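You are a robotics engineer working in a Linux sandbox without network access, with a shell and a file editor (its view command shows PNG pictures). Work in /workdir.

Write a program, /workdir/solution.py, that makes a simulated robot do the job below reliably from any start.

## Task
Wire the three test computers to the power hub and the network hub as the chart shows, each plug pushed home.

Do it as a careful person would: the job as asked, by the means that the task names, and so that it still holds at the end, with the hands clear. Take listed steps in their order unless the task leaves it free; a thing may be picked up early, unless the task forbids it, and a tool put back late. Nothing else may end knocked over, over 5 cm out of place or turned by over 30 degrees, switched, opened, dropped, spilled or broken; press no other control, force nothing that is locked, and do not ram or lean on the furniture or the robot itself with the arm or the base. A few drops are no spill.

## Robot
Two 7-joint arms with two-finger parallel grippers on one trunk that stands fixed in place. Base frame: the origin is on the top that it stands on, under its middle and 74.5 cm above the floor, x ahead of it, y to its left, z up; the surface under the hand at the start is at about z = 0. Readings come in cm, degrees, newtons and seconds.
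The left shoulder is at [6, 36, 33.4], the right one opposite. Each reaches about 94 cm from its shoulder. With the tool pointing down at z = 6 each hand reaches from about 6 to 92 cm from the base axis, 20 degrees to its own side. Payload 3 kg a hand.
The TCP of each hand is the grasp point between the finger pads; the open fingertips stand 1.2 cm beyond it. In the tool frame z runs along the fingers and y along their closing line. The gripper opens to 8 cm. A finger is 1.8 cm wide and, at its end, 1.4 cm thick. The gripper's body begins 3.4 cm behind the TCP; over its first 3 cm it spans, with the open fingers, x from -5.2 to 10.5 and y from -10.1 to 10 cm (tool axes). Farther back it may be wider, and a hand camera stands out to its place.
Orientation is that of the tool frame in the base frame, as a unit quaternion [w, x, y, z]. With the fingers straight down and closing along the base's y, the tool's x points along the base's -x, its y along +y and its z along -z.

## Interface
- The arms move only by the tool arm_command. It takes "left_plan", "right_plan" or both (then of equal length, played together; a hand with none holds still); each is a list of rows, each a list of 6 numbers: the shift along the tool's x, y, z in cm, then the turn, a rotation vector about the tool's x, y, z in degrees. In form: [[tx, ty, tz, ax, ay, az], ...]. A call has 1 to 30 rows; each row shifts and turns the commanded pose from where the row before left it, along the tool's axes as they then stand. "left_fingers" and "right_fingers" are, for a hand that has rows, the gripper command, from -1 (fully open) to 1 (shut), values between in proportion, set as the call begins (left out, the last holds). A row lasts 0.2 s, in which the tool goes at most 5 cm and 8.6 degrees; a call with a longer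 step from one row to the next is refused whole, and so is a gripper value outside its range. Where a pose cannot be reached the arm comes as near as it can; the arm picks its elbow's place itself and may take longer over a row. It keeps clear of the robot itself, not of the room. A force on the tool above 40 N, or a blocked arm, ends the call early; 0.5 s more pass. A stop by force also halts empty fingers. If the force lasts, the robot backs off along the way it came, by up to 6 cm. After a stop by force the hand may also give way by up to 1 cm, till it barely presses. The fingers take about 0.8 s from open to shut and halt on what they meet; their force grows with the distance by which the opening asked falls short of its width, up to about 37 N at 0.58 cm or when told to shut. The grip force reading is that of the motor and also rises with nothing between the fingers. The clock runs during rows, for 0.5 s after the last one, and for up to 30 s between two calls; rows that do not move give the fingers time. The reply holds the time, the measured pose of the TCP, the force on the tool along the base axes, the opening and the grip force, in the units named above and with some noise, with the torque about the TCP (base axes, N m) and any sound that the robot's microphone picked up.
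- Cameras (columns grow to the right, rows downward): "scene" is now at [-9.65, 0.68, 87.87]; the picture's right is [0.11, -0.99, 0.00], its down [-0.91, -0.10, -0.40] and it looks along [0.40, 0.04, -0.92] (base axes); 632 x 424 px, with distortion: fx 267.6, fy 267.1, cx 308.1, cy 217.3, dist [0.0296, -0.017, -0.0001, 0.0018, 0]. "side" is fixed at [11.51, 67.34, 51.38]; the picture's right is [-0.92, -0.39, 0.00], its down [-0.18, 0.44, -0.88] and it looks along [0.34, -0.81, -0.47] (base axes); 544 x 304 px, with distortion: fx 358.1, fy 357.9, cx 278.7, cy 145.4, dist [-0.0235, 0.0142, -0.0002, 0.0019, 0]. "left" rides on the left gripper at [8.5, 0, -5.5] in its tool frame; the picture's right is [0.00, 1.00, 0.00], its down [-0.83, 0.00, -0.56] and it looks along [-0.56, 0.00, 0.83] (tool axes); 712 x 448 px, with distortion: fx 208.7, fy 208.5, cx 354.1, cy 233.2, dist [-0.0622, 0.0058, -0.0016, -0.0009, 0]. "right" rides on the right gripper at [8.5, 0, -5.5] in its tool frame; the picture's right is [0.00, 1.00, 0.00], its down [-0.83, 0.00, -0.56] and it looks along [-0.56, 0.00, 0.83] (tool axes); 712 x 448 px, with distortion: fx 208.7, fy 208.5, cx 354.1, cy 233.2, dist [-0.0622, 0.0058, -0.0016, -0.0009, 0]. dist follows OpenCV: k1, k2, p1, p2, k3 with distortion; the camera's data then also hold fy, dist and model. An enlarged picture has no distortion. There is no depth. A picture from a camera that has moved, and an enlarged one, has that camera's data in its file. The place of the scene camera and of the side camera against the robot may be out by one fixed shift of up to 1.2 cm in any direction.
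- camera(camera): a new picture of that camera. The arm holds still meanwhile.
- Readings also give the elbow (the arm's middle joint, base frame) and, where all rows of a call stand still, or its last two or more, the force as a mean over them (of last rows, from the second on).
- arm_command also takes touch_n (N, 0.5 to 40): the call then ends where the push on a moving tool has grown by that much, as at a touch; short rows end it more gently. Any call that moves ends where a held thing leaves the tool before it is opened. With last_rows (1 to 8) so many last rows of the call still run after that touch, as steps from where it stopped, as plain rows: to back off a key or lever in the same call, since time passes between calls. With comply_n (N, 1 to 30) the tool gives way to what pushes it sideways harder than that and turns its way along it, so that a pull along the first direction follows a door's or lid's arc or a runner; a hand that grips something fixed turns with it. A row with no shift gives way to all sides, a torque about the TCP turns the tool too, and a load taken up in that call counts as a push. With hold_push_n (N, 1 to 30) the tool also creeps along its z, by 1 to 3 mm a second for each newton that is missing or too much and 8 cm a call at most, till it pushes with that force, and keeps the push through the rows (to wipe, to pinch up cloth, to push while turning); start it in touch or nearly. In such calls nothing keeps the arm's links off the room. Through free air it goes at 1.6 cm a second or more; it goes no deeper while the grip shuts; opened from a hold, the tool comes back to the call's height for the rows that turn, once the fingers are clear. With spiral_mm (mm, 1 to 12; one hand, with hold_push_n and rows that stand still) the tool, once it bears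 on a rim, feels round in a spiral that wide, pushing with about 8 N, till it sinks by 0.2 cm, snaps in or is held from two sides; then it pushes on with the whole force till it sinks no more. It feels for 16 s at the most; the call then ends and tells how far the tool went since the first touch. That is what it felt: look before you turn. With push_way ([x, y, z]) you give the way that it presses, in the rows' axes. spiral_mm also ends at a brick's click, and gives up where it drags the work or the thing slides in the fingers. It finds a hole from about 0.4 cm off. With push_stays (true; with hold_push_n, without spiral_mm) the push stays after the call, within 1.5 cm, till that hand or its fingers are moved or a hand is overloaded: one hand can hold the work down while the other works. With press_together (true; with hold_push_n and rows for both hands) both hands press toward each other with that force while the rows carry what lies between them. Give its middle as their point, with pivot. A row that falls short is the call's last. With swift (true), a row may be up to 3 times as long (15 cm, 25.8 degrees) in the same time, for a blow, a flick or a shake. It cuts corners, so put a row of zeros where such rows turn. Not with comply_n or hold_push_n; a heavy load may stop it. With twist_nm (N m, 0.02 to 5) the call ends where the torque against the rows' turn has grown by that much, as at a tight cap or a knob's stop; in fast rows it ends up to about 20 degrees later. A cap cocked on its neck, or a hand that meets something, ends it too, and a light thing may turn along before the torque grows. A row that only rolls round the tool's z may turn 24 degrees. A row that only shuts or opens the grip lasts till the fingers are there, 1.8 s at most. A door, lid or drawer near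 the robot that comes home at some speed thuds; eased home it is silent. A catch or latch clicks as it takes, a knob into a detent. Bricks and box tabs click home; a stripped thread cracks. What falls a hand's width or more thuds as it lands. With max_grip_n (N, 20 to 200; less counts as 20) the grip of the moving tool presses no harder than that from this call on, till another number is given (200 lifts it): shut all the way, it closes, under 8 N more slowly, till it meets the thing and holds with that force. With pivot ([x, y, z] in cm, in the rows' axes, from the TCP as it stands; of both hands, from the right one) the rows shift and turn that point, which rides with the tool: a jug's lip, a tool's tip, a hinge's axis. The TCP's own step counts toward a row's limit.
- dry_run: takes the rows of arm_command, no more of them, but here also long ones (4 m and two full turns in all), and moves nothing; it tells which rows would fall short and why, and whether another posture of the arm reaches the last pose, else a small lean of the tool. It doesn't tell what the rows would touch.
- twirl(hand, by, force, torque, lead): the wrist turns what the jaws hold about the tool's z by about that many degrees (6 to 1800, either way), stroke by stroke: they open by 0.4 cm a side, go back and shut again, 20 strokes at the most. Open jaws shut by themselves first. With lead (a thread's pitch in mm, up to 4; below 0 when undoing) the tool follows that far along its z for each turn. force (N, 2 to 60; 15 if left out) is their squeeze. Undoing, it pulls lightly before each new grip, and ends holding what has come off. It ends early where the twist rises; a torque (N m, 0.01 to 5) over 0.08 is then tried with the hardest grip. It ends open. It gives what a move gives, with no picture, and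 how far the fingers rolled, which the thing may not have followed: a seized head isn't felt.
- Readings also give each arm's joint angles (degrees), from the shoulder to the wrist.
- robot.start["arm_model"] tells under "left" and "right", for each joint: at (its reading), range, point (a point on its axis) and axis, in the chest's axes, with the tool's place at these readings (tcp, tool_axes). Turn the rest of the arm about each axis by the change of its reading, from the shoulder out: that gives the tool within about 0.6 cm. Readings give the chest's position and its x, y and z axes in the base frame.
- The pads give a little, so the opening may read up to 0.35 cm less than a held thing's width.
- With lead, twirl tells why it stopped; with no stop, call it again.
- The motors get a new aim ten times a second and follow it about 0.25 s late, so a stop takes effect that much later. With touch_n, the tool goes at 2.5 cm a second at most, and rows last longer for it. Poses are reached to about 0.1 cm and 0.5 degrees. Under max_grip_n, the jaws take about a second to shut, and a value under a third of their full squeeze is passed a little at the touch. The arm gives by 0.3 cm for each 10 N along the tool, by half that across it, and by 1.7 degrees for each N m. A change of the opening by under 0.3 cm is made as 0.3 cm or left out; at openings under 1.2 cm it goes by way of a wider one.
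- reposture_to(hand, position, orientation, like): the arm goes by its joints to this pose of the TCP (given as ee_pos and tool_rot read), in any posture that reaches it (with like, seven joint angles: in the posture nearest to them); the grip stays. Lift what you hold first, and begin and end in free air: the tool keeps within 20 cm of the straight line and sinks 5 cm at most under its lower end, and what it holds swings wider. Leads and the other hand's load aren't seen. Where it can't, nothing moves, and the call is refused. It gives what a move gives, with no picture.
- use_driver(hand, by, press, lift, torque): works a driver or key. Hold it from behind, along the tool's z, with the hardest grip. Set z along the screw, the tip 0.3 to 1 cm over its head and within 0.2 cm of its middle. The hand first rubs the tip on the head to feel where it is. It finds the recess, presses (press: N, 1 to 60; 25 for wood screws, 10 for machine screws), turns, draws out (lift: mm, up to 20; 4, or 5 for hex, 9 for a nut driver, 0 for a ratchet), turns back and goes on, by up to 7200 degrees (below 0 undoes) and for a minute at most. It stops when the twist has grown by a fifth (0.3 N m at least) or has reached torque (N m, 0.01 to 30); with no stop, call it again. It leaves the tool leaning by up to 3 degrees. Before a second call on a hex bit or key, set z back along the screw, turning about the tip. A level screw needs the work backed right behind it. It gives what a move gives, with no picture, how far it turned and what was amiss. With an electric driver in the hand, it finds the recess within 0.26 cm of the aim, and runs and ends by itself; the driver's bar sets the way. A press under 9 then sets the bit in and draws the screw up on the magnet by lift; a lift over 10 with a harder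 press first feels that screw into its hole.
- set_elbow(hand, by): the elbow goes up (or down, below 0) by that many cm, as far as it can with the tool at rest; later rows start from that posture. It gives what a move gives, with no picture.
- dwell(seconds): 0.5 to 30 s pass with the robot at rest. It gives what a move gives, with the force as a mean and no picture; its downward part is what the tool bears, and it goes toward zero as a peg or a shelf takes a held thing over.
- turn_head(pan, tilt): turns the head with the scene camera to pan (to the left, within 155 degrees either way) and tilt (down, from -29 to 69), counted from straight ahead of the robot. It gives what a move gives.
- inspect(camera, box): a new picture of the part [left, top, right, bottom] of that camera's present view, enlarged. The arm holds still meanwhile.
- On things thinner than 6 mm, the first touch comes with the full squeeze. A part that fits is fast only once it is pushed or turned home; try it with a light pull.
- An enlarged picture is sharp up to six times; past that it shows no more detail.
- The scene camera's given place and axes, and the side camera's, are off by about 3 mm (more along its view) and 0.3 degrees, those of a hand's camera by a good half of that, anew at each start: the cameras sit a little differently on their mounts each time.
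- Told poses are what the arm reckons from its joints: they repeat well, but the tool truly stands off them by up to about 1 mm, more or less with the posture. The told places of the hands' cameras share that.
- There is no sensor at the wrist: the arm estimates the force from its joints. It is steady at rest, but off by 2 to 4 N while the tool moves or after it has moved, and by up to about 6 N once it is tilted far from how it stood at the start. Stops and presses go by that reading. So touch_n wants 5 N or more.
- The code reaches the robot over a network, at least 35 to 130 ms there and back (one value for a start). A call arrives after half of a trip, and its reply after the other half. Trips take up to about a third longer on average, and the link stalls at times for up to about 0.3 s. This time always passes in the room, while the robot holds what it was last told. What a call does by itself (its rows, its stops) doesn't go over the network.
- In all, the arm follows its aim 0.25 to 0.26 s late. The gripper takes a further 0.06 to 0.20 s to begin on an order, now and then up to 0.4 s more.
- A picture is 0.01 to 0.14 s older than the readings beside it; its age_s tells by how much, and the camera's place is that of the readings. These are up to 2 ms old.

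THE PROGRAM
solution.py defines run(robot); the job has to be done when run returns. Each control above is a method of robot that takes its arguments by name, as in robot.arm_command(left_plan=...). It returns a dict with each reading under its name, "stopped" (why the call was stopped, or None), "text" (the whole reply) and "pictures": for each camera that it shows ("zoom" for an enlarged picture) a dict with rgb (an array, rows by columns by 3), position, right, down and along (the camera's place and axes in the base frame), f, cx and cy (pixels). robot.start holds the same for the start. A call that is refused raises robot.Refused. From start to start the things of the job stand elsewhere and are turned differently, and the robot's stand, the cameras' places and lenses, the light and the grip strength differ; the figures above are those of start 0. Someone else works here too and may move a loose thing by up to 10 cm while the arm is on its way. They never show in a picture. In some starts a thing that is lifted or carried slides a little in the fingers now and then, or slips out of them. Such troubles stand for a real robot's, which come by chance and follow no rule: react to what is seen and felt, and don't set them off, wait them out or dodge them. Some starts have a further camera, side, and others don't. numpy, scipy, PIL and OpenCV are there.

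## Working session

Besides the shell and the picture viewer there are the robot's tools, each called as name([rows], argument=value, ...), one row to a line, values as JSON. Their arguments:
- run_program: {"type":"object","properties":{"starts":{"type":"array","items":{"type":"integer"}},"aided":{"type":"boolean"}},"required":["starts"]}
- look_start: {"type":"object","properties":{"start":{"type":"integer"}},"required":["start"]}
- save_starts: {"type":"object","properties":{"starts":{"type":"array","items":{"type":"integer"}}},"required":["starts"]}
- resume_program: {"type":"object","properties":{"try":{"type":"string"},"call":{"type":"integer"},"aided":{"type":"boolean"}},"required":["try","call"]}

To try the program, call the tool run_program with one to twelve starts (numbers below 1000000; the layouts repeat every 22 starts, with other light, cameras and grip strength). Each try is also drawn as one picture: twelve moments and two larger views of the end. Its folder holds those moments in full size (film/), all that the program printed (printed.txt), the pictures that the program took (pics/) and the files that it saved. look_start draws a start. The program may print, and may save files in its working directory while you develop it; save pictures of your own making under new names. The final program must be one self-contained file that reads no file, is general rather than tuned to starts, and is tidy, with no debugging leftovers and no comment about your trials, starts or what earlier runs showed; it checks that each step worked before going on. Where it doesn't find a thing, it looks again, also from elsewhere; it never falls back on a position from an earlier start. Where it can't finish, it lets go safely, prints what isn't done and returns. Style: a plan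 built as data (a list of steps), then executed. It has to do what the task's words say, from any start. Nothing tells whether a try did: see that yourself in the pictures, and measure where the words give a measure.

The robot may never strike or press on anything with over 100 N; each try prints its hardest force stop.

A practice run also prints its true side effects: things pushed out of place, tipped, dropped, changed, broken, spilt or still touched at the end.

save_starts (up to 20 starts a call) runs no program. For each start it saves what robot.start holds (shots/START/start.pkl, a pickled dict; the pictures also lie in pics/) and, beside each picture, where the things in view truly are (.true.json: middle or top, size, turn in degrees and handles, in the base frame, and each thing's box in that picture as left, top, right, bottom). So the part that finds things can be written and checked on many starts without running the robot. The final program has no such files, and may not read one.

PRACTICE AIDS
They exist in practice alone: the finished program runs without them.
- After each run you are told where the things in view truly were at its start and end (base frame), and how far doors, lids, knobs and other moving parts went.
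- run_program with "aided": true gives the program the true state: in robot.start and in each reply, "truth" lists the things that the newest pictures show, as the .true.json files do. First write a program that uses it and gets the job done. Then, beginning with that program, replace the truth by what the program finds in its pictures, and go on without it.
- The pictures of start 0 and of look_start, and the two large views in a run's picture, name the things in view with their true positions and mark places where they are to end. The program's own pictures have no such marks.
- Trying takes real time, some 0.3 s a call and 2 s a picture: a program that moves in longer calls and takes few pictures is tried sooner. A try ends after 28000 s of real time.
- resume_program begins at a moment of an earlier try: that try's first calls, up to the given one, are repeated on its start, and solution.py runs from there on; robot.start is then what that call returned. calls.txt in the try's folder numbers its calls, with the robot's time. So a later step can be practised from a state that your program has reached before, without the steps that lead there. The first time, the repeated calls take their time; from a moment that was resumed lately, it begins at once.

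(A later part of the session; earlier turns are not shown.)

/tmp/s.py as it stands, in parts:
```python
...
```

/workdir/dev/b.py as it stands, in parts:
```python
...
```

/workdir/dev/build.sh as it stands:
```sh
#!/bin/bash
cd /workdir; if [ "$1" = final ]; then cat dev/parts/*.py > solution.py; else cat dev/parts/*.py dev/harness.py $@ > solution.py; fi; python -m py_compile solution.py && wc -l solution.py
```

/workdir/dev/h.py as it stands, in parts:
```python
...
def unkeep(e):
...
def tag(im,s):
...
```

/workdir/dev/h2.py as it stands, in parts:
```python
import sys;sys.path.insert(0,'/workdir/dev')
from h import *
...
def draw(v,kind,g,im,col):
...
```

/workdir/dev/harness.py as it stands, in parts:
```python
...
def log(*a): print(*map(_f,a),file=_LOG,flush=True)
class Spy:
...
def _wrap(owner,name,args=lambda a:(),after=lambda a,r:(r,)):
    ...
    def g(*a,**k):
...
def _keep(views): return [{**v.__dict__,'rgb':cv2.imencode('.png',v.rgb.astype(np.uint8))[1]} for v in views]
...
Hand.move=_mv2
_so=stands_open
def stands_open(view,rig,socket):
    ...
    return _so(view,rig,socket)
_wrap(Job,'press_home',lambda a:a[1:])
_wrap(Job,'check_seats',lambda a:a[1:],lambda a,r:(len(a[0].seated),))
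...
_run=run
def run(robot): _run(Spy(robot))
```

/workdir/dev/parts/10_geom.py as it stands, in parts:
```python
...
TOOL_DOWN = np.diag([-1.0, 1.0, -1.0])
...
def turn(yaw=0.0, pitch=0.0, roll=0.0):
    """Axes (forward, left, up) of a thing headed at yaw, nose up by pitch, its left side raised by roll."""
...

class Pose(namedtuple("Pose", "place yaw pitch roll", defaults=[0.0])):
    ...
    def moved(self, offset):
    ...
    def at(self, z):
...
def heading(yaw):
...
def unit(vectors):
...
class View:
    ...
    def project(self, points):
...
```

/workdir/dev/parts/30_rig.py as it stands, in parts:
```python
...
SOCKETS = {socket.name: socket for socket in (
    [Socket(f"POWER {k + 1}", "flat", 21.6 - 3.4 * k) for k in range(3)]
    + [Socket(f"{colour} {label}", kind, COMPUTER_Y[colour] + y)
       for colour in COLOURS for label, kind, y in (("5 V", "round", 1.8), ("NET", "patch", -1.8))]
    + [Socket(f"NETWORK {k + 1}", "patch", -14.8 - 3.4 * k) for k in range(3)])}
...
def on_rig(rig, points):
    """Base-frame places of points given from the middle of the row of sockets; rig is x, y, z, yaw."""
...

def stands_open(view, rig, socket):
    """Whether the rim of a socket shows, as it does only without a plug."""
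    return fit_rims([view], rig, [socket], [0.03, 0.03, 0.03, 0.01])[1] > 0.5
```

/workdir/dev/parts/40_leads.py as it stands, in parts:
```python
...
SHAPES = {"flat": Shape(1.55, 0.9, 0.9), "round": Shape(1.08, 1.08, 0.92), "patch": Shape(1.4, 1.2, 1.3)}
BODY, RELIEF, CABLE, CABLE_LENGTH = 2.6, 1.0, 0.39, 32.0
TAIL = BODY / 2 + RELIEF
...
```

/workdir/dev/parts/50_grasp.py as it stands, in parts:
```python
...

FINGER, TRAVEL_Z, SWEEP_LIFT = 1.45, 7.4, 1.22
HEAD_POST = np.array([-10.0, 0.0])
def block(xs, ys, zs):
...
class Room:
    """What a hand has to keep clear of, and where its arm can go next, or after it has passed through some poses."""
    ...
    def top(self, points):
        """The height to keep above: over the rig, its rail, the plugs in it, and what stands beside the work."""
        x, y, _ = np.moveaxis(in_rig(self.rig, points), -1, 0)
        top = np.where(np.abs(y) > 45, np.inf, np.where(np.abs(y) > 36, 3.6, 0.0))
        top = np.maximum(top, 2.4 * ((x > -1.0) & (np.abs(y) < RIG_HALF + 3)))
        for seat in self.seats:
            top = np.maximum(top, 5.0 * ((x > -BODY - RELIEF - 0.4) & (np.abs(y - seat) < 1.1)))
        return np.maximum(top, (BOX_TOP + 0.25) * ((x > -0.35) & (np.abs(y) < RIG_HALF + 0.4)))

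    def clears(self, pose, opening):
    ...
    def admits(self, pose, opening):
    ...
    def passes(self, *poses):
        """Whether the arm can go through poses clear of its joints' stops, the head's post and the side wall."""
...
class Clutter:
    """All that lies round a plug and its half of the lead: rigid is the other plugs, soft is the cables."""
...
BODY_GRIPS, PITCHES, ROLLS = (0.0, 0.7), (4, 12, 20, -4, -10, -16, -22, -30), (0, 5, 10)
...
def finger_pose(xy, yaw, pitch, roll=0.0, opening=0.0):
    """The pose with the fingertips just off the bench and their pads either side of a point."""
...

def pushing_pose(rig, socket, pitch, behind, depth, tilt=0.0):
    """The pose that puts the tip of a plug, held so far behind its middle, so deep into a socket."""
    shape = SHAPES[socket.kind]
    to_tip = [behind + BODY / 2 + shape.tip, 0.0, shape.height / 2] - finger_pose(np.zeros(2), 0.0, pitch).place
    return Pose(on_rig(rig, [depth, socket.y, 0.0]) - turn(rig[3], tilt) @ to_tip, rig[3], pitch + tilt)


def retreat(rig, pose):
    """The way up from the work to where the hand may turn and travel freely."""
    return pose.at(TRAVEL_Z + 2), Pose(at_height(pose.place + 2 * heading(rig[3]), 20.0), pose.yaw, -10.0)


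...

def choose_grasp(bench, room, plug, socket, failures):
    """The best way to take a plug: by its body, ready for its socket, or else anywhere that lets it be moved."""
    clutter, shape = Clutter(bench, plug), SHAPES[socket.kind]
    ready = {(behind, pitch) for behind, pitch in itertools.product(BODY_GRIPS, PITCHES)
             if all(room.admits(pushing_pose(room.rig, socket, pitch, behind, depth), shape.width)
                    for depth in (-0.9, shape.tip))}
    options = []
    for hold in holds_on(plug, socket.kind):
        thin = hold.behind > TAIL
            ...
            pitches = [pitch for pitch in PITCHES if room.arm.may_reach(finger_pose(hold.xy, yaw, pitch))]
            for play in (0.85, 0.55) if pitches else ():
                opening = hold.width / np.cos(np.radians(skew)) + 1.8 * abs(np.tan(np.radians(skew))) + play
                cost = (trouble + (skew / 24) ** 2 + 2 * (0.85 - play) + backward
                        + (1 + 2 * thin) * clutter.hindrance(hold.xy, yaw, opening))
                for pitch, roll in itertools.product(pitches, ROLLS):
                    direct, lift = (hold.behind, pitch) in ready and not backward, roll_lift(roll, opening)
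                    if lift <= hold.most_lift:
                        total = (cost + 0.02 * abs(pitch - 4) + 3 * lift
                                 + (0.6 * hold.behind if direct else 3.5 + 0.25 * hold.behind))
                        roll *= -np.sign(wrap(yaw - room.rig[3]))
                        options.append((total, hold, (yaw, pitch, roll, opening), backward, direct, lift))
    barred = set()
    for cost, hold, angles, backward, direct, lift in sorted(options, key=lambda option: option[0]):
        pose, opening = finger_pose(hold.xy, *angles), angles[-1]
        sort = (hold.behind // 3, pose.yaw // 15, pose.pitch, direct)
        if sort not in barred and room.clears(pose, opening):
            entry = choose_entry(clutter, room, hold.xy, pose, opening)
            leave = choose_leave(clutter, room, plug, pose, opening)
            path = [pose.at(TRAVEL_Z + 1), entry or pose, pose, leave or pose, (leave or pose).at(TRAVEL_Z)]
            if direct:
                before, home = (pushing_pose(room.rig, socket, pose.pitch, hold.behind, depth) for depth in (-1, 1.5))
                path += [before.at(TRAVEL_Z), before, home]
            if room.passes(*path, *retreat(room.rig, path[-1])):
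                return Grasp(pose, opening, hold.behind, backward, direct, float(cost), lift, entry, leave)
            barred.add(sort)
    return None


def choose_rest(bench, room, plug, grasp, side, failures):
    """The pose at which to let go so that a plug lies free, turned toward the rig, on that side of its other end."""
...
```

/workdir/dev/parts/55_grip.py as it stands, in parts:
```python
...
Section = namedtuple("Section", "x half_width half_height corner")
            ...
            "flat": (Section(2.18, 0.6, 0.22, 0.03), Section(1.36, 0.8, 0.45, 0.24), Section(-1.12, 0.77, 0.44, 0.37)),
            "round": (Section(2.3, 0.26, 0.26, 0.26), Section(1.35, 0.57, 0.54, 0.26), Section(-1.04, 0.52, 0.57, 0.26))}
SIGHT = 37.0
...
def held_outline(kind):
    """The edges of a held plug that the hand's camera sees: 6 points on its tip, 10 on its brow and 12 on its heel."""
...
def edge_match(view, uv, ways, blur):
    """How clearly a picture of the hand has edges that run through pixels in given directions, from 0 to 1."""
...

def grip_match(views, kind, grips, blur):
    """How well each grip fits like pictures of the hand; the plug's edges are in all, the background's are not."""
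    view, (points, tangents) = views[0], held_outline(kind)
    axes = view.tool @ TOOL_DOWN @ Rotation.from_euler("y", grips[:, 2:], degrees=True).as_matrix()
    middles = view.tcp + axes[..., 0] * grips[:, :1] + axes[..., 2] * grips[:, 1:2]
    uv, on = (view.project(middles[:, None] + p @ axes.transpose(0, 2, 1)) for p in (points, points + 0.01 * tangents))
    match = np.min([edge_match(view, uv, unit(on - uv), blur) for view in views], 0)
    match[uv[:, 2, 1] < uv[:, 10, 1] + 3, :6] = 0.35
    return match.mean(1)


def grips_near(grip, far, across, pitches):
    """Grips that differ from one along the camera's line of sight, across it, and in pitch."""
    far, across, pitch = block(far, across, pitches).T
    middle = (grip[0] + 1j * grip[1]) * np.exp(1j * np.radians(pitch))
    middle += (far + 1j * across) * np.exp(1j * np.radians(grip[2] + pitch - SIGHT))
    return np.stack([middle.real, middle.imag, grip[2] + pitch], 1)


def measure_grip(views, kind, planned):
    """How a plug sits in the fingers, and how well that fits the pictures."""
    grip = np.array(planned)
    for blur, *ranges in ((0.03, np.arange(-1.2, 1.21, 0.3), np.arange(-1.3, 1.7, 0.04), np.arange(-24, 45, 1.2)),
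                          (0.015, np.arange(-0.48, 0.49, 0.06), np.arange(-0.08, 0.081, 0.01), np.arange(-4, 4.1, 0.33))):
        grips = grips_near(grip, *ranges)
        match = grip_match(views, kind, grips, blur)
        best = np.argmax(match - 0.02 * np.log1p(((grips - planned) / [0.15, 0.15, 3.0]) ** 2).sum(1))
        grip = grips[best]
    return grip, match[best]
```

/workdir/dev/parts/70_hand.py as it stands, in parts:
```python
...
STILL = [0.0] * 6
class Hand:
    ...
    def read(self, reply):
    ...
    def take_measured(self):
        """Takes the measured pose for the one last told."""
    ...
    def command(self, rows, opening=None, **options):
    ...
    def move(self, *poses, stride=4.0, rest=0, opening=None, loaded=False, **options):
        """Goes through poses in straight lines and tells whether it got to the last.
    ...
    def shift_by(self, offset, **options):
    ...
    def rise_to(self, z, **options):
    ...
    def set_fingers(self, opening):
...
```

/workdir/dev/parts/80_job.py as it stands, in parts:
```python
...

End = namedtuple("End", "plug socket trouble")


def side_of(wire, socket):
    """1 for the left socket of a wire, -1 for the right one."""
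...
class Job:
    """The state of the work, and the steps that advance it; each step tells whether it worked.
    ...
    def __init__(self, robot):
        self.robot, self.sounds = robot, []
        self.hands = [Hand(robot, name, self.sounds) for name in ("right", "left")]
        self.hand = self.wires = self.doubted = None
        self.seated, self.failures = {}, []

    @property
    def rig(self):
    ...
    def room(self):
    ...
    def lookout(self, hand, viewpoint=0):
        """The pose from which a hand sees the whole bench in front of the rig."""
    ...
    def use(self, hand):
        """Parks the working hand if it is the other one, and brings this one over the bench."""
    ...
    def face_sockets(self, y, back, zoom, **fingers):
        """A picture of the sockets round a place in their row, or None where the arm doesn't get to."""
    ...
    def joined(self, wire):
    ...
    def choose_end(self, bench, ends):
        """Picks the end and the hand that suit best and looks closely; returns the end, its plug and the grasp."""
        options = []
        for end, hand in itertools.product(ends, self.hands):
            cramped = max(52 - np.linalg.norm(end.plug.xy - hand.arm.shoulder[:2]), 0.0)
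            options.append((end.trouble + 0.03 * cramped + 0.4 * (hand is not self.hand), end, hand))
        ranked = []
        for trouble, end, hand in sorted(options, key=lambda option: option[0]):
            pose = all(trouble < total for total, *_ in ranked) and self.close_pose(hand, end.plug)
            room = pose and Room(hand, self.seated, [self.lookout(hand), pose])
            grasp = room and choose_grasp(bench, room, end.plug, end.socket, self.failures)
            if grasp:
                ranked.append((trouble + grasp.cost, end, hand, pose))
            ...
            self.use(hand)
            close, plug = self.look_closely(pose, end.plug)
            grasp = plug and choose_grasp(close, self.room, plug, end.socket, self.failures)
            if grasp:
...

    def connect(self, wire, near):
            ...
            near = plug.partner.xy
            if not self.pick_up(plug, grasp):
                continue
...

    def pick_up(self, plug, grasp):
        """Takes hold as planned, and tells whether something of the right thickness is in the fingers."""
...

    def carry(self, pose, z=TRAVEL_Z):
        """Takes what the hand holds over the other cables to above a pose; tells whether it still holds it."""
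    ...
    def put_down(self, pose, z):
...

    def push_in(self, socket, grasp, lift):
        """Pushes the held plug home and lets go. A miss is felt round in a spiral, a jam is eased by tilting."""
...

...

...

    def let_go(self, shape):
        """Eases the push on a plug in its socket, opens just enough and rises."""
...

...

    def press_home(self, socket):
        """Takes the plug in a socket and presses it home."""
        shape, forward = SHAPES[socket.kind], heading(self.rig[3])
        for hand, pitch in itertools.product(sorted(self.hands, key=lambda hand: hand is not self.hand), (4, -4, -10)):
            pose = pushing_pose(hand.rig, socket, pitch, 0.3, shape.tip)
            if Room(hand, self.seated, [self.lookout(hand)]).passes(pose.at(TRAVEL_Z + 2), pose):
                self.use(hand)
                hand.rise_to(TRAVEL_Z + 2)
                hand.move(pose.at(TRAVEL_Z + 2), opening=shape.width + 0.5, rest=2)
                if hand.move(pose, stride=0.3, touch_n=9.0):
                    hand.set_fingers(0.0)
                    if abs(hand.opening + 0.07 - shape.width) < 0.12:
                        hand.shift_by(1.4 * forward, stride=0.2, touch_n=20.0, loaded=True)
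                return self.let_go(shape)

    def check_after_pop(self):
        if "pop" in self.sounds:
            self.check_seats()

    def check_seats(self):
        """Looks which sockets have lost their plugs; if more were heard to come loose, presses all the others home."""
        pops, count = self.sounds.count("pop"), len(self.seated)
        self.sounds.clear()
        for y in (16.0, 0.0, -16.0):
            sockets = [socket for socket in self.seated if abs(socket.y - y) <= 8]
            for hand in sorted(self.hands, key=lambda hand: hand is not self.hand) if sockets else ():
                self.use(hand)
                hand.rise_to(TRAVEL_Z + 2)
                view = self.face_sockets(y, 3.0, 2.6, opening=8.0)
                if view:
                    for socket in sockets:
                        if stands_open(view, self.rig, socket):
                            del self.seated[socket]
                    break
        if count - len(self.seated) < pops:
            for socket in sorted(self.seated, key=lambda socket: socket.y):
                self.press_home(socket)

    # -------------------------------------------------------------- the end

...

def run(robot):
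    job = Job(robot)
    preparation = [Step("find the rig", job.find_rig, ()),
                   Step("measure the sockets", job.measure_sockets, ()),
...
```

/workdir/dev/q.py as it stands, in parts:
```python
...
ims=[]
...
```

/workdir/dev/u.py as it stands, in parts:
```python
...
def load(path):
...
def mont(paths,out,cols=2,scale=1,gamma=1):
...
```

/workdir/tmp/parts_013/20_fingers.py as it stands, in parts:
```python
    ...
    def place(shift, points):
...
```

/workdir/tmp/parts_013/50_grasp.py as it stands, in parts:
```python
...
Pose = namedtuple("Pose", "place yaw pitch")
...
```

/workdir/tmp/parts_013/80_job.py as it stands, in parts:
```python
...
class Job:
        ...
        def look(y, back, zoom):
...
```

```bash
cd /workdir && cat > dev/ed.py <<'E'
def edit(p,*pairs):
    p='/workdir/dev/'+p;s=open(p).read()
    for a,b in pairs:
        if isinstance(a,tuple):
            i=s.find(a[0]);j=s.find(a[1],i) if a[1] else len(s)
            if min(i,j)<0: print('FAILED',p,a);continue
            s=s[:i]+b+s[j:]
        elif s.count(a)!=1: print('FAILED',p,a,s.count(a))
        else: s=s.replace(a,b)
    open(p,'w').write(s)
E
cat > tmp/e.py <<'E'
import sys;sys.path.insert(0,'/workdir/dev')
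from ed import edit
edit('parts/30_rig.py',(("\n\ndef stands_open",None),""))
edit('parts/55_grip.py',
("Section(2.3, 0.26, 0.26, 0.26), Section(1.35, 0.57, 0.54, 0.26), Section(-1.04, 0.52, 0.57, 0.26)","Section(2.35, 0.26, 0.26, 0.26), Section(1.38, 0.57, 0.54, 0.26), Section(-1.08, 0.52, 0.57, 0.26)"),
(("def grip_match","def grips_near"),'''def outline_match(views, kind, middles, axes, blur):
    """How well each point of a plug's outline shows in all of some like pictures, for many poses of the plug."""
    points, tangents = held_outline(kind)
    uv, on = (views[0].project(middles[:, None] + p @ np.swapaxes(axes, -1, -2)) for p in (points, points + 0.01 * tangents))
    match = np.min([edge_match(view, uv, unit(on - uv), blur) for view in views], 0)
    match[uv[:, 2, 1] < uv[:, 10, 1] + 3, :6] = 0.35
    return match


'''),
(("def measure_grip",None),'''def measure_grip(views, kind, planned):
    """How a plug sits in the fingers, from pictures with different backgrounds; the planned grip if that is near."""
    grip, hand = planned, views[0].tool @ TOOL_DOWN
    for blur, *ranges in ((0.03, np.arange(-1.2, 1.21, 0.3), np.arange(-1.3, 1.7, 0.04), np.arange(-24, 45, 1.2)),
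                          (0.02, np.arange(-0.8, 0.81, 0.1), np.arange(-0.2, 0.21, 0.02), np.arange(-8, 8.1, 0.66)),
                          (0.015, np.arange(-0.2, 0.21, 0.05), np.arange(-0.04, 0.041, 0.01), np.arange(-2, 2.1, 0.33))):
        grips = grips_near(grip, *ranges)
        axes = hand @ Rotation.from_euler("y", grips[:, 2:], degrees=True).as_matrix()
        middles = views[0].tcp + axes[..., 0] * grips[:, :1] + axes[..., 2] * grips[:, 1:2]
        match = outline_match(views, kind, middles, axes, blur).mean(1)
        best = np.argmax(match - 0.02 * np.log1p(((grips - planned) / [0.15, 0.15, 3.0]) ** 2).sum(1))
        grip = grips[best]
    return planned if match[best] < 0.45 or (np.abs(grip - planned) < [0.3, 0.16, 2.8]).all() else grip


def sits_home(view, rig, socket):
    """Whether a picture from behind shows the body of a plug right against a socket."""
    outs, sides, _ = block(np.arange(-0.1, 1.6, 0.03), np.linspace(-0.06, 0.06, 5), [0.0]).T
    middles = on_rig(rig, np.stack([-BODY / 2 - outs, socket.y + sides, 0 * outs], 1))
    match = outline_match([view], socket.kind, middles, turn(rig[3]), 0.02)[:, 6:].mean(1)
    return match.max() > 0.42 and outs[np.argmax(match)] < 0.25
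'''))
edit('parts/50_grasp.py',
("            top = np.maximum(top, 5.0 * ((x > -BODY - RELIEF - 0.4) & (np.abs(y - seat) < 1.1)))\n",
 "            top = np.maximum(top, 5.0 * (np.abs(y - seat) < np.interp(x, [-7.0, -6.0, -3.0], [0.0, 0.7, 1.1])))\n"),
(("def pushing_pose","def retreat"),'''def planned_grip(kind, pitch, behind, lift=0.0):
    """A grip is where a plug's middle is ahead of the TCP and above it, and the hand's pitch against the plug."""
    ahead, _, above = [behind, 0.0, SHAPES[kind].height / 2 - lift] - finger_pose(np.zeros(2), 0.0, pitch).place
    return np.array([ahead, above, pitch])


def pushing_pose(rig, socket, grip, depth, tilt=0.0):
    """The pose that puts the tip of a held plug so deep into a socket."""
    to_tip = [grip[0] + BODY / 2 + SHAPES[socket.kind].tip, 0.0, grip[1]]
    return Pose(on_rig(rig, [depth, socket.y, 0.0]) - turn(rig[3], tilt) @ to_tip, rig[3], grip[2] + tilt)


'''),
(("def choose_grasp","    options = []\n    for hold"),'''def choose_grasp(bench, room, plug, socket, failures, droop):
    """The best way to take a plug: by its body, ready for its socket, or else anywhere that lets it be moved.

    droop is how far its nose is expected to point down.
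    """
    clutter, shape = Clutter(bench, plug), SHAPES[socket.kind]
    grips = {(behind, pitch): planned_grip(socket.kind, pitch + droop, behind)
             for behind, pitch in itertools.product(BODY_GRIPS, PITCHES)}
    ready = {key for key, grip in grips.items() if room.admits(pushing_pose(room.rig, socket, grip, shape.tip), shape.width)}
'''),
("0.02 * abs(pitch - 4)","0.02 * abs(pitch + droop - 4)"),
("pushing_pose(room.rig, socket, pose.pitch, hold.behind, depth) for depth in (-1, 1.5))","pushing_pose(room.rig, socket, grips[hold.behind, pose.pitch], depth)\n                                for depth in (-LOOK_GAP, 1.5))"),
("FINGER, TRAVEL_Z, SWEEP_LIFT = 1.45, 7.4, 1.22","FINGER, TRAVEL_Z, SWEEP_LIFT, LOOK_GAP = 1.45, 7.4, 1.22, 1.6"),
)
edit('parts/80_job.py',
("        self.seated, self.failures = {}, []\n","        self.seated, self.failures, self.droops, self.tippings = {}, [], dict.fromkeys(SOCKETS.values(), 0.0), 0\n"),
("choose_grasp(bench, room, end.plug, end.socket, self.failures)","choose_grasp(bench, room, end.plug, end.socket, self.failures, self.droops[end.socket])"),
("choose_grasp(close, self.room, plug, end.socket, self.failures)","choose_grasp(close, self.room, plug, end.socket, self.failures, self.droops[end.socket])"),
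(("            if not self.pick_up(plug, grasp):","    def pick_up"),'''            if self.pick_up(plug, grasp):
                self.deliver(bench, wire, end, grasp)
        return self.joined(wire)

    def deliver(self, bench, wire, end, grasp):
        """Takes the held plug to the socket that it fits, or else lays it down where it can be taken better."""
        hand = self.hand
        width, lift = hand.opening + PAD_GIVE, hand.tcp[2] - grasp.pose.place[2] + grasp.lift
        empty = [socket for socket in sorted(wire.sockets, key=lambda socket: socket != end.socket) if socket not in self.seated]
        fits = [socket for socket in empty if abs(width - SHAPES[socket.kind].width) < 0.09]
        on_its_side = grasp.behind < TAIL and any(abs(width - SHAPES[socket.kind].height) < 0.09 for socket in wire.sockets
                                                  if socket.kind != "round")
        if grasp.leave:
            hand.move(grasp.leave, stride=0.6, touch_n=9.0)
        if fits and grasp.direct and self.push_in(fits[0], planned_grip(fits[0].kind, grasp.pose.pitch, grasp.behind, lift)):
            self.seated[fits[0]] = wire.colour
            return
        self.failures += [] if grasp.direct and fits else [end.plug.xy]
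        rest = choose_rest(bench, self.room, end.plug, grasp, side_of(wire, end.socket), self.failures) or grasp.pose
        if not (on_its_side and self.tip_over(rest)):
            self.put_down(rest, 4.0 if grasp.behind > TAIL + 0.3 else TRAVEL_Z)

'''),
(("    def push_in","    def let_go"),'''    def tip_over(self, rest):
        """Rolls a plug that lay on its side and lets it settle, one way or the other by turns."""
        hand, above = self.hand, rest.at(8.5)
        self.tippings += 1
        for roll in np.array([55.0, -55.0]) * (-1) ** self.tippings:
            rolled = above._replace(roll=roll)
            away = rolled.moved(-5.0 * rolled.axes[:, 2])
            if self.room.clears(rolled, 3.0) and self.room.passes(above, rolled, away, above.at(14.0)):
                if self.carry(above, above.place[2]):
                    hand.move(rolled, rest=1)
                hand.set_fingers(3.0)
                hand.move(away, above.at(14.0), stride=2.0)
                return True
        return False

    def look_at_grip(self, socket, grip):
        """Lowers the held plug in front of its socket and measures on the way how it sits in the fingers."""
        hand, low, views = self.hand, pushing_pose(self.rig, socket, grip, -LOOK_GAP), []
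        for pose in (low.at(max(TRAVEL_Z, low.place[2] + 1.2)), low):
            if np.linalg.norm(pose.place - hand.aim.place) > 0.3:
                hand.move(pose, stride=0.5, rest=1, touch_n=12.0)
            views.append(hand.look(hand.tcp + 0.7 * hand.axes[:, 2], 4.0))
        return measure_grip(views, socket.kind, grip)

    def push_in(self, socket, grip):
        """Pushes the held plug home and lets go. A miss is felt round in a spiral, a jam is eased by tilting."""
        hand, shape, forward, planned = self.hand, SHAPES[socket.kind], heading(self.rig[3]), grip

        def snapped():
            return self.sounds[heard:][-1:] == ["snap"]

        if not self.carry(pushing_pose(self.rig, socket, grip, -LOOK_GAP)):
            return False
        for attempt, tilt in enumerate((0.0, 0.0, 5.0, -5.0)):
            grip = self.look_at_grip(socket, grip)
            if not attempt:
                self.droops[socket] = 0.6 * (grip[2] - planned[2])
            before, home = (pushing_pose(self.rig, socket, grip, depth, tilt) for depth in (-0.7, shape.tip))
            if not (self.room.clears(home, shape.width) and self.room.passes(before, home, *retreat(self.rig, home))):
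                return False
            heard = len(self.sounds)
            hand.move(before, stride=0.5, rest=2)
            hand.move(before, rest=1)
            hand.move(home.moved(0.9 * forward), stride=0.2, touch_n=24.0, loaded=True)
            if not snapped():
                hand.shift_by(-0.1 * forward, loaded=True)
                hand.command([STILL] * 2, hold_push_n=25.0, spiral_mm=5.0, push_way=list(map(float, hand.axes.T @ forward)))
                hand.take_measured()
            if snapped():
                self.let_go(shape)
                return True
            hand.shift_by(((before.place - hand.tcp) @ forward - 0.7) * forward, stride=0.4)
            if abs(hand.opening + PAD_GIVE - shape.width) > 0.2:
                break
        return False

'''),
(("    def press_home","    def check_after_pop"),'''    def press_home(self, socket):
        """Takes the plug in a socket and presses it home; a socket found empty is noted as such."""
        shape, forward = SHAPES[socket.kind], heading(self.rig[3])
        for hand, pitch in itertools.product(sorted(self.hands, key=lambda hand: hand is not self.hand), (4, 12, -4, -10)):
            pose = pushing_pose(hand.rig, socket, planned_grip(socket.kind, pitch, 0.5), shape.tip)
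            if Room(hand, self.seated, [self.lookout(hand)]).passes(pose.at(TRAVEL_Z + 2), pose):
                self.use(hand)
                hand.rise_to(TRAVEL_Z + 2)
                hand.move(pose.at(TRAVEL_Z + 2), opening=shape.width + 0.5, rest=2)
                if hand.move(pose, stride=0.3, touch_n=9.0):
                    hand.set_fingers(0.0)
                    if abs(hand.opening + PAD_GIVE - shape.width) < 0.15:
                        hand.shift_by(2.0 * forward, stride=0.2, touch_n=22.0, loaded=True)
                    else:
                        del self.seated[socket]
                return self.let_go(shape)

'''),
(("    def check_seats","    # -------------------------------------------------------------- the end"),'''    def check_seats(self):
        """Looks at the plugs that were put in and presses home the doubtful ones, or all if a loose one isn't seen."""
        pops, sound = self.sounds.count("pop"), set()
        self.sounds.clear()
        for y in (18.2, 8.0, 0.0, -8.0, -18.2):
            sockets = [socket for socket in self.seated if abs(socket.y - y) < 4]
            for hand in sorted(self.hands, key=lambda hand: hand is not self.hand) if sockets else ():
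                self.use(hand)
                hand.rise_to(TRAVEL_Z + 2)
                view = self.face_sockets(y, 3.0, 4.0, opening=8.0)
                if view:
                    sound |= {socket for socket in sockets if sits_home(view, self.rig, socket)}
                    break
        doubtful = [socket for socket in self.seated if socket not in sound]
        for socket in sorted(self.seated if len(doubtful) < pops else doubtful, key=lambda socket: socket.y):
            self.press_home(socket)

'''),
("End = namedtuple(\"End\", \"plug socket trouble\")\n","End = namedtuple(\"End\", \"plug socket trouble\")\nPAD_GIVE = 0.07\n"),
)
edit('harness.py',
(("_so=stands_open","_wrap(Job,'press_home'"),'''_sh=sits_home
def sits_home(view,rig,socket):
    r=_sh(view,rig,socket);_N[0]+=1;log('      seat',_N[0],socket,r)
    pickle.dump((_keep([view]),rig,socket.name),open('s%02d.pkl'%_N[0],'wb'));return r
_mg=measure_grip
def measure_grip(views,kind,planned):
    r=_mg(views,kind,planned);_N[0]+=1
    pickle.dump((_keep(views),kind,planned,r),open('g%02d.pkl'%_N[0],'wb'))
    log('      grip' if r is planned else '      regrip',_N[0],planned,r-planned);return r
_pu=Job.pick_up
def _pu2(s,*a):
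    k=len(s.seated);_S['idle']=_S.get('idle',0)+1 if k<=_S.get('best',-1) else 0;_S['best']=max(k,_S.get('best',-1))
    if _S['idle']>7 or _S['t']>1100: log('ABORT');raise SystemExit
    return _pu(s,*a)
Job.pick_up=_pu2
_wrap(Job,'tip_over',lambda a:a[1:])
'''),
("def run(robot): _run(Spy(robot))","def run(robot):\n    try: _run(Spy(robot))\n    except SystemExit: print('aborted')"))
E
python tmp/e.py; dev/build.sh; cd dev; python h2.py | awk '{print}' | cut -c1-90 | grep -v '\[0. 0. 0.\] 0.00 \[[- ]*0\.[01][0-9]* *-*0\.[01][0-9]* *-*[012]\.'
```

```text
1723 solution.py
1 p red 4 [0. 0. 0.] 0.00 [-0.2   0.06  1.44] 0.00 90
6 p blu 20 [0. 0. 0.] 0.00 [-0.1   0.    0.64] 0.00 []
8 p blu 12 [0. 0. 0.] 0.00 [ 0.29 -0.36 -4.56] 0.00 []
9 p blu 20 [0. 0. 0.] 0.00 [ 0.24 -0.11 20.54] 0.00 []
11 p blu 4 [0. 0. 0.] 0.00 [ 0.14 -0.2  -0.23] 0.00 []
12 f bla -28 [ 0.17 -0.35 -3.28] 0.00 [ 0.1  -0.34 -5.2 ] 0.00 90
14 r bla -4 [ 0.07 -0.02  3.62] 0.00 [ 0.07 -0.02  3.51] 0.00 90
15 r bla -15 [-0.09  0.04  4.16] 0.00 [ 0.26 -0.26  3.38] 0.00 90
16 r bla -28 [ 0.13 -0.39  5.27] 0.00 [ 0.12 -0.38  5.34] 0.00 90
19 f bla 4 [0. 0. 0.] 0.00 [ 0.09 -0.21 -1.33] 0.00 91
20 p red -28 [-0.1  -0.3   1.31] 0.00 [-0.02 -0.49 -0.05] 0.00 90
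22 p red -4 [-0.04 -0.19 -1.63] 0.00 [-0.19 -0.09 -1.46] 0.00 93
25 p red -4 [0. 0. 0.] 0.00 [ 0.26 -0.12 -1.01] 0.00 90
27 p yel 20 [0. 0. 0.] 0.00 [ 0.2  -0.02 -0.48] 0.00 91
29 p blu 28 [0. 0. 0.] 0.00 [ 0.8  -0.39 -3.26] 0.00 []
31 f bla -28 [-0.26 -0.16 -1.42] 0.00 [-0.28 -0.18 -2.05] 0.00 90
32 r bla -28 [ 0.23 -0.63  3.08] 0.00 [ 0.26 -0.64  3.46] 0.00 90
33 r bla -4 [ 0.01 -0.02  2.84] 0.00 [ 0.27 -0.18  2.85] 0.00 91
34 r bla -4 [-0.06 -0.31 19.88] 0.00 [ 0.66 -0.56 19.61] 0.00 108
35 f bla -15 [0. 0. 0.] 0.00 [-0.15 -0.21 -2.3 ] 0.00 90
37 f bla -15 [-0.09 -0.13  6.08] 0.00 [-0.09 -0.13  6.01] 0.00 99
39 r bla 12 [-0.06 -0.2   3.08] 0.00 [-0.23 -0.14  3.44] 0.00 89
40 r bla -4 [-0.02 -0.05  5.24] 0.00 [-0.01 -0.08  4.89] 0.00 88
0.8468985557556152
```

```bash
cd /workdir && sed -i 's/Section(2.35, 0.26, 0.26, 0.26), Section(1.38, 0.57, 0.54, 0.26), Section(-1.08, 0.52, 0.57, 0.26)/Section(2.22, 0.26, 0.26, 0.26), Section(1.31, 0.57, 0.54, 0.26), Section(-1.0, 0.52, 0.57, 0.26)/' dev/parts/55_grip.py && dev/build.sh && cd dev && python h2.py | grep ' r bla' | cut -c1-90
```

```text
1723 solution.py
13 r bla 4 [0. 0. 0.] 0.00 [-0.01 -0.06  0.77] 0.00 90
14 r bla -4 [0. 0. 0.] 0.00 [-0.14  0.1   1.56] 0.00 90
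15 r bla -15 [0. 0. 0.] 0.00 [-0.02 -0.03  2.39] 0.00 90
16 r bla -28 [-0.04 -0.18  1.88] 0.00 [-0.06 -0.15  1.74] 0.00 90
17 r bla 12 [0. 0. 0.] 0.00 [-0.15 -0.05 -0.55] 0.00 90
32 r bla -28 [ 0.13 -0.5   0.23] 0.00 [ 0.12 -0.51  0.07] 0.00 90
33 r bla -4 [0. 0. 0.] 0.00 [ 0.32 -0.19  2.07] 0.00 91
34 r bla -4 [-0.23 -0.7  -2.41] 0.00 [ 0.55 -0.52 18.74] 0.00 108
39 r bla 12 [-0.02 -0.3   0.56] 0.00 [-0.26 -0.17  1.91] 0.00 89
40 r bla -4 [-0.15 -0.05  2.96] 0.00 [-0.13 -0.06  2.94] 0.00 88
```

run_program(starts=[28])

```text
start 28: the program ran to its end; ended at 481 s after 280 calls; force stops 0; side effects: none; picture: runs/018_start28/film.png
truly, at the start (base frame, cm): power lead middle [27.8, 16.9, 0.3]; flat power plug middle [37.5, 19.8, 0.5], turned -86.0 degrees; round power plug middle [37.8, 15.2, 0.6], turned -86.0 degrees; power lead middle [25.6, 8.1, 0.3]; flat power plug middle [35.7, 8.5, 0.5], turned -101.0 degrees; round power plug middle [34.9, 4.0, 0.6], turned -101.0 degrees; power lead middle [27.0, -4.1, 0.4]; flat power plug middle [37.0, -0.7, 0.5], turned -80.0 degrees; round power plug middle [36.6, -5.5, 0.6], turned -83.0 degrees; red patch lead middle [25.8, -17.7, 0.3]; red patch plug middle [35.8, -20.4, 0.6], turned -118.0 degrees; red patch plug middle [33.7, -24.4, 0.6], turned -118.0 degrees; yellow patch lead middle [27.6, -38.2, 0.3]; yellow patch plug middle [36.0, -32.2, 0.6], turned -67.0 degrees; yellow patch plug middle [37.7, -36.4, 0.6], turned -67.0 degrees; blue patch lead middle [30.4, -8.1, 0.3]
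truly, at the end (base frame, cm): power lead middle [27.8, 16.9, 0.3]; flat power plug middle [37.5, 19.8, 0.5], turned -86.0 degrees; round power plug middle [37.8, 15.2, 0.6], turned -86.0 degrees; power lead middle [25.6, 8.1, 0.3]; flat power plug middle [35.7, 8.5, 0.5], turned -101.0 degrees; round power plug middle [34.9, 4.0, 0.6], turned -101.0 degrees; power lead middle [35.3, 3.0, 2.6]; flat power plug middle [44.1, 11.2, 4.3], turned -89.0 degrees; round power plug middle [44.2, -5.2, 4.2], turned -90.0 degrees; red patch lead middle [36.0, -11.4, 2.8]; red patch plug middle [44.4, -0.8, 4.2], turned -90.0 degrees; red patch plug middle [44.4, -21.8, 4.2], turned -90.0 degrees; yellow patch lead middle [27.6, -38.2, 0.3]; yellow patch plug middle [36.0, -32.2, 0.6], turned -67.0 degrees; yellow patch plug middle [37.7, -36.4, 0.6], turned -67.0 degrees; blue patch lead middle [33.5, -20.7, 2.6]
aborted
```

```bash
cd /workdir; python dev/s.py 018 | cut -c1-200
```

```text
== 018_start28 aborted
  regrip 9 [0.35 -1.03 12.] [0.14 -0.26 -4.12]
  #102 put_down P([32.6 -18.9 1.5] y0 p12 r0) 7.40 -> | <red patch [41.2 -19.] y-7 s0.92 w1.39> G([38.4 -18.7 1.5] y-7 p12 r0 o1.5 b2.5 c4.3) red NET left
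  #114 pick_up -> False 2.32 5.86 | <red patch [36.9 -17.9] y13 s1.00 w1.50> G([36.6 -18. 1.5] y13 p12 r-0 o2.3 b0.0 direct c0.2) red NET left
  #169 pick_up -> False 2.70 5.33 | <blue patch [42.9 -9.3] y20 s0.76 w1.45> G([41.8 -9.7 2.] y-0 p20 r10 o2.7 b0.7 direct c3.1) blue NET left
  #184 put_down P([32.6 -14.9 1.5] y0 p12 r0) 7.40 -> 2.22 | <blue patch [43. -8.7] y28 s0.74 w1.45> G([40.4 -10. 1.5] y18 p12 r-0 o1.9 b2.5 c4.5) blue NET left
  regrip 37 [0.22 -0.91 4.] [1.79 0.21 38.63]
  #199 push_in blue NET -> False | <blue patch [36.9 -15.1] y-32 s1.00 w1.49> G([36.7 -15.1 1.6] y-32 p4 r5 o2.3 b0.0 direct c0.5) blue NET left
  #204 put_down P([35.2 -14.9 1.4] y0 p4 r0) 7.40 -> | <blue patch [36.9 -15.1] y-32 s1.00 w1.49> G([36.7 -15.1 1.6] y-32 p4 r5 o2.3 b0.0 direct c0.5) blue NET left
  #217 pick_up -> False 2.51 5.62 | <blue patch [35.9 -16.3] y23 s0.99 w1.68> G([36. -16.1 1.7] y23 p-16 r-5 o2.5 b0.0 direct c0.6) blue NET left
  #229 pick_up -> False 2.53 5.61 | <blue patch [35.9 -16.1] y22 s0.99 w1.68> G([36. -16. 1.7] y22 p-16 r-5 o2.5 b0.0 direct c3.1) blue NET left
  #241 pick_up -> False 2.53 5.68 | <blue patch [35.9 -16.1] y18 s0.99 w1.68> G([36. -15.9 1.7] y18 p-16 r-5 o2.5 b0.0 direct c5.6) blue NET left
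  #257 put_down P([28.5 -21.1 1.5] y-270 p-16 r0) 4.00 -> | <blue patch [35.9 -16.] y17 s0.98 w1.73> G([29.6 -20.2 1.5] y-270 p-16 r-0 o1.2 b8.3 c5.6) blue NET left
  #274 pick_up -> False 1.20 5.74 | <blue patch [36.4 -16.] y6 s1.00 w1.63> G([32.4 -16.3 1.6] y3 p-22 r-0 o1.2 b4.3 c6.5) in[0.4 -2.4] blue NET left
  ABORT
   {'in': 5, 'sweep': 1, 'roll': 5, 'spiral': 0} True t=226 cpu=32
```

```bash
cd /workdir && grep -n -E "#(16[0-9]|1[7-9][0-9]|2[0-9][0-9]) " runs/018_start28/log.txt | grep -E "still_there|stop" | cut -c1-120; grep -E "stop#|heard" runs/018_start28/log.txt | tail -12; cat > dev/g.py <<'E'
import sys;sys.path.insert(0,'/workdir/dev')
from h2 import *
run=sys.argv[1];ims=[]
for n in sys.argv[2:]:
    vs,kind,p,r=pickle.load(open(glob.glob(f'/workdir/runs/{run}*/g{int(n):02d}.pkl')[0],'rb'))
    for e in vs:
        v=unkeep(e);im=bgr(v).copy();draw(v,kind,p,im,(255,0,255));draw(v,kind,r,im,(0,255,0));ims.append(tag(cv2.rotate(im,cv2.ROTATE_180)[:,356-130:356+130].copy(),n))
mont(ims,'/workdir/tmp/g.png',6)
E
python dev/g.py 018 9 37; python dev/q.py 018_start28 5 9
```

```text
86:  #164 still_there B30 -> True
94:  #176 still_there B33 -> True
96:      stop#182 touch [ 32.5  -14.94   2.22]
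103:  #191 still_there B36 -> True
113:  #212 still_there B40 -> True
121:  #224 still_there B43 -> True
129:  #236 still_there B46 -> True
137:  #249 still_there B49 -> True
146:  #266 still_there B52 -> True
      heard#42 snap [43.99 -5.17  5.26]
      heard#63 snap [43.86 11.24  5.4 ]
      heard#84 snap [ 44.   -21.79   5.  ]
      heard#133 snap [43.72 -0.77  4.94]
      heard#154 snap [ 43.64 -28.62   5.24]
      stop#182 touch [ 32.5  -14.94   2.22]
17/workdir/dev/q.py:14: SyntaxWarning: invalid escape sequence '\w'
  m=re.search('push_in (.*) -> (\w)',l)
```

View /workdir/tmp/g.png

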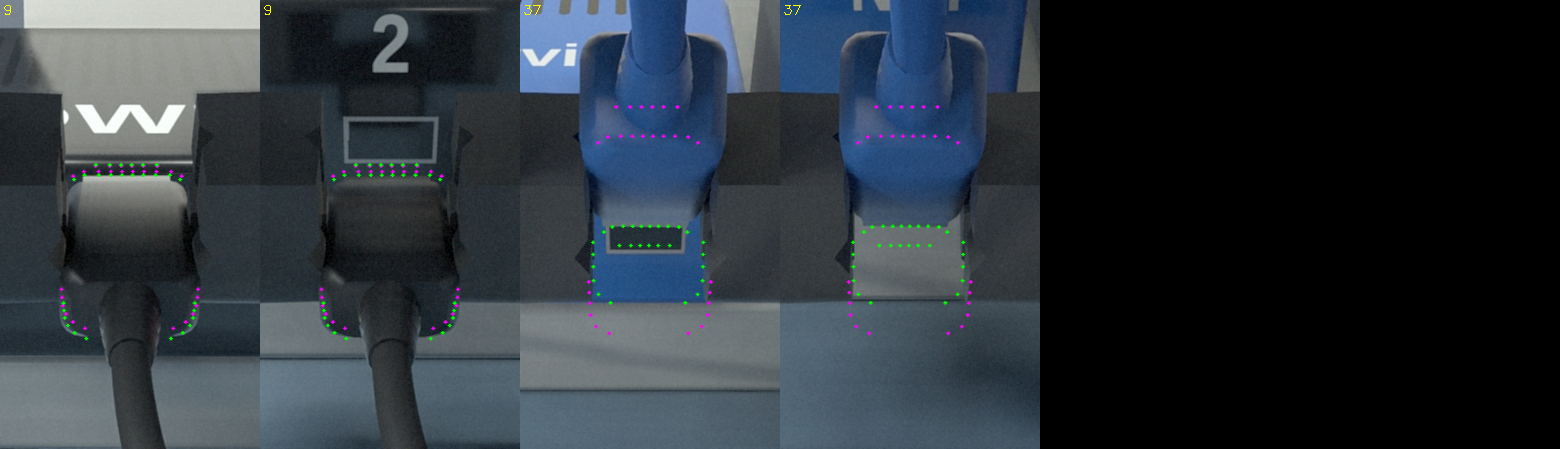

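View /workdir/tmp/a.png

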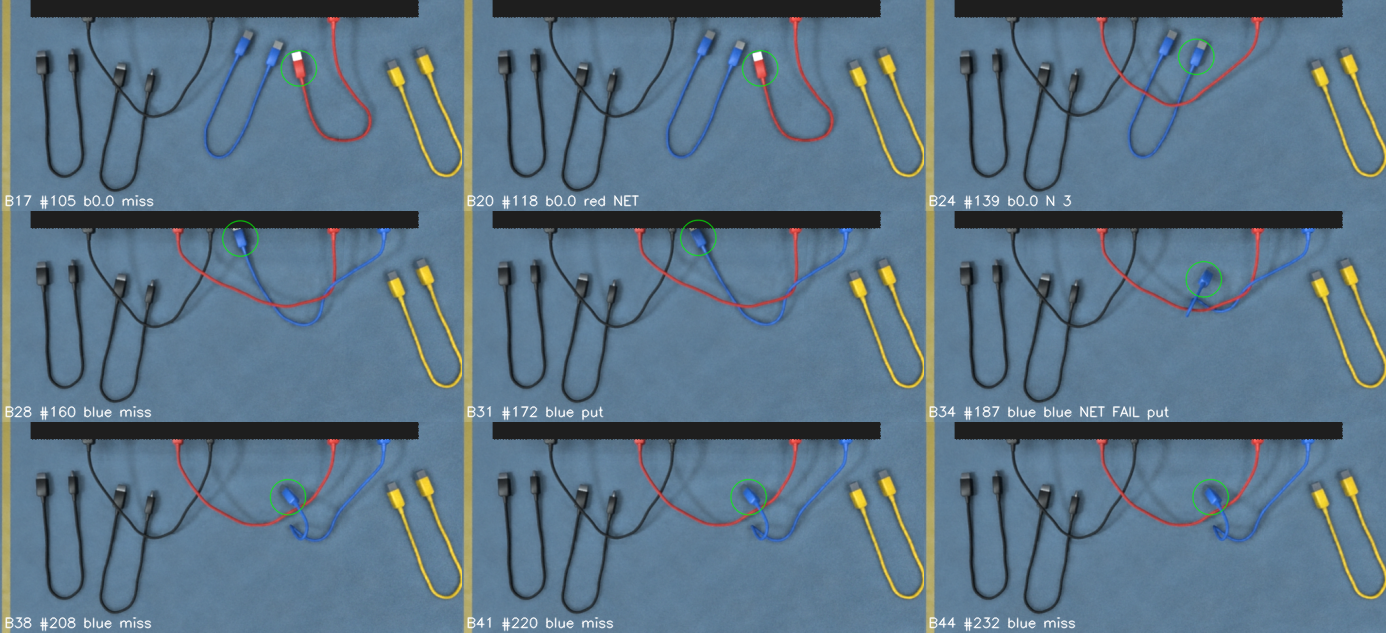

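```bash
cd /workdir && ls shots/6 shots/6/pics; python - <<'E'
import json,glob,numpy as np
T=json.load(open(glob.glob('/workdir/shots/6/**/*scene.true.json',recursive=True)[0]))
T=T if isinstance(T,list) else T.get('things',T)
for t in T: print(t['name'],t.get('centre'),t.get('size'),t.get('yaw'))
E
cat dev/m.py | head -30; python dev/m.py 011 012 013 015 018 2>&1 | cut -c1-150 | head -60
```

```text
shots/6:
pics
start.pkl

shots/6/pics:
000_left.json
000_left.png
000_left.true.json
000_right.json
000_right.png
000_right.true.json
000_scene.json
000_scene.png
000_scene.true.json
000_side.json
000_side.png
000_side.true.json
power lead [27.8, 16.9, 0.3] None None
flat power plug [37.5, 19.8, 0.5] [1.6, 0.9, 4.5] -86.0
round power plug [37.8, 15.2, 0.6] [1.1, 1.1, 4.6] -86.0
power lead [25.6, 8.1, 0.3] None None
flat power plug [35.7, 8.5, 0.5] [1.6, 0.9, 4.5] -101.0
round power plug [34.9, 4.0, 0.6] [1.1, 1.1, 4.6] -101.0
power lead [27.0, -4.1, 0.4] None None
flat power plug [37.0, -0.7, 0.5] [1.6, 0.9, 4.5] -80.0
round power plug [36.6, -5.5, 0.6] [1.1, 1.1, 4.6] -83.0
red patch lead [25.8, -17.8, 0.3] None None
red patch plug [35.8, -20.4, 0.6] [1.4, 1.2, 4.9] -118.0
red patch plug [33.7, -24.5, 0.6] [1.4, 1.2, 4.9] -118.0
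yellow patch lead [27.6, -38.2, 0.3] None None
yellow patch plug [35.9, -32.2, 0.6] [1.4, 1.2, 4.9] -67.0
yellow patch plug [37.7, -36.4, 0.6] [1.4, 1.2, 4.9] -67.0
blue patch lead [30.4, -8.1, 0.3] None None
import re,glob,sys,numpy as np
sys.path.insert(0,'/workdir/dev')
SY={'POWER 1':21.6,'POWER 2':18.2,'POWER 3':14.8,'red 5 V':9.8,'red NET':6.2,'yellow 5 V':1.8,'yellow NET':-1.8,'blue 5 V':-6.2,'blue NET':-9.8,'NETWORK 1':-14.8,'NETWORK 2':-18.2,'NETWORK 3':-21.6}
PL=r'<(\w+) (\w+) \[\s*([-\d.]+)\s+([-\d.]+)\s*\] y(\S+) s(\S+) w([\d.]+)( @[^>]+)?>'
def moves(pats):
  out=[]
  for pat in pats:
    for d in sorted(glob.glob(f'/workdir/runs/{pat}*')):
        try: L=open(d+'/log.txt').read().split('\n')
        except: continue
        leads=ch=pend=None;rig=None
        for l in L:
            m=re.search(r'measure_sockets.* -> True \[\s*(\S+)\s+(\S+)',l)
            if m: rig=np.array([float(m[1]),float(m[2])])
            if 'loose_leads' in l and rig is not None:
                P=[(np.array([float(m[2]),float(m[3])])-rig,float(m[4]),m[7].strip(' @'),m[0]) for m in re.findall(PL,l)]
                leads=list(zip(P[::2],P[1::2]))
                if pend:
                    for a,b in leads:
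                        if b[2]==pend[2]: out.append((d.split('/')[-1],*pend,a))
                    pend=None
            m=re.search(r'(?:chosen|look_closely -> \(B\d+) '+PL,l)
            if m and rig is not None: ch=np.array([float(m[3]),float(m[4])])-rig
            m=re.search(r'push_in (.*) -> True',l)
            if m and leads and ch is not None:
                for a,b in leads:
                    for A,B in ((a,b),(b,a)):
                        if np.linalg.norm(A[0]-ch)<1 and not A[2] and not B[2]: pend=(A,B,m[1])
  return out
if __name__=='__main__':
013_start0  yellow A d 6.5 y  1 | B d 6.9 yaw   1 gap  -2.3 -> adv  2.9 out -0.4 yaw  -52
013_start0  red    A d 7.6 y 10 | B d 8.5 yaw  10 gap   2.8 -> adv  1.9 out  2.1 yaw   22
012_start0  red    A d 7.6 y 10 | B d 8.5 yaw  10 gap   2.8 -> adv  2.0 out  2.0 yaw   23
012_start0  black  A d 8.2 y -6 | B d 9.3 yaw -10 gap   3.1 -> adv  4.4 out  1.7 yaw    2
013_start4  red    A d11.7 y-11 | B d11.3 yaw  -6 gap   3.2 -> adv  3.8 out  2.5 yaw   23
013_start2  red    A d 5.9 y-12 | B d 5.0 yaw -12 gap   3.4 -> adv  0.1 out -0.1 yaw   -7
013_start6  black  A d 9.9 y 10 | B d10.7 yaw  10 gap   3.7 -> adv  2.2 out  2.3 yaw   36
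012_start0  black  A d 6.1 y -1 | B d 6.4 yaw  -3 gap   4.3 -> adv  1.2 out  0.2 yaw   11
013_start0  black  A d 6.1 y -1 | B d 6.5 yaw  -2 gap   4.4 -> adv  1.1 out  0.2 yaw   12
013_start6  black  A d 8.8 y 11 | B d 8.6 yaw  10 gap   4.6 -> adv  1.8 out  1.1 yaw   24
012_start0  yellow A d15.2 y  2 | B d12.6 yaw  -2 gap   6.0 -> adv  1.1 out  1.0 yaw   27
013_start2  black  A d 8.9 y 20 | B d10.5 yaw  21 gap   6.2 -> adv  1.0 out  0.2 yaw   44
013_start2  black  A d 6.9 y-11 | B d 6.0 yaw -12 gap   6.5 -> adv  0.3 out -0.4 yaw   13
013_start2  yellow A d 6.6 y-46 | B d 7.9 yaw  39 gap   8.6 -> adv  0.1 out  0.4 yaw   40
012_start0  black  A d 9.0 y-16 | B d 7.6 yaw -18 gap  16.7 -> adv  1.3 out -0.9 yaw   46
013_start0  black  A d 9.1 y-17 | B d 7.7 yaw -18 gap  16.9 -> adv  1.5 out -0.9 yaw   45
013_start6  black  A d 7.7 y  5 | B d 7.9 yaw   5 gap  17.1 -> adv  0.9 out -0.6 yaw   50
013_start4  blue   A d11.1 y -5 | B d10.7 yaw  -5 gap  18.8 -> adv  1.4 out -1.1 yaw   55
013_start6  blue   A d 6.9 y-22 | B d 5.3 yaw -23 gap  18.9 -> adv  1.0 out -1.5 yaw   41
012_start0  blue   A d 8.2 y-10 | B d 7.2 yaw -12 gap  19.7 -> adv  1.1 out -1.4 yaw   50
013_start0  blue   A d 8.2 y-13 | B d 7.3 yaw -16 gap  19.8 -> adv  5.0 out  2.2 yaw   45
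013_start4  black  A d 7.6 y -5 | B d 6.9 yaw  -8 gap  19.9 -> adv -2.4 out -40.4 yaw   93
013_start2  blue   A d 7.3 y 11 | B d 8.3 yaw  12 gap  20.3 -> adv  5.6 out  3.2 yaw   60
013_start0  black  A d 9.2 y 10 | B d 8.2 yaw   5 gap  21.4 -> adv  4.6 out  2.5 yaw   61
013_start6  red    A d 9.9 y 29 | B d12.1 yaw  29 gap  23.5 -> adv  3.5 out  4.7 yaw   82
013_start4  black  A d 3.9 y  0 | B d 4.2 yaw  -3 gap  23.8 -> adv  0.5 out -2.6 yaw   53
013_start4  yellow A d 7.3 y-12 | B d 6.2 yaw -12 gap  27.0 -> adv -0.2 out -2.7 yaw   50
013_start6  yellow A d 9.6 y-16 | B d 8.0 yaw -20 gap  27.7 -> adv  1.0 out -5.8 yaw   64
013_start2  black  A d 8.5 y-20 | B d 6.3 yaw -19 gap  37.0 -> adv -5.9 out -10.4 yaw   84
```

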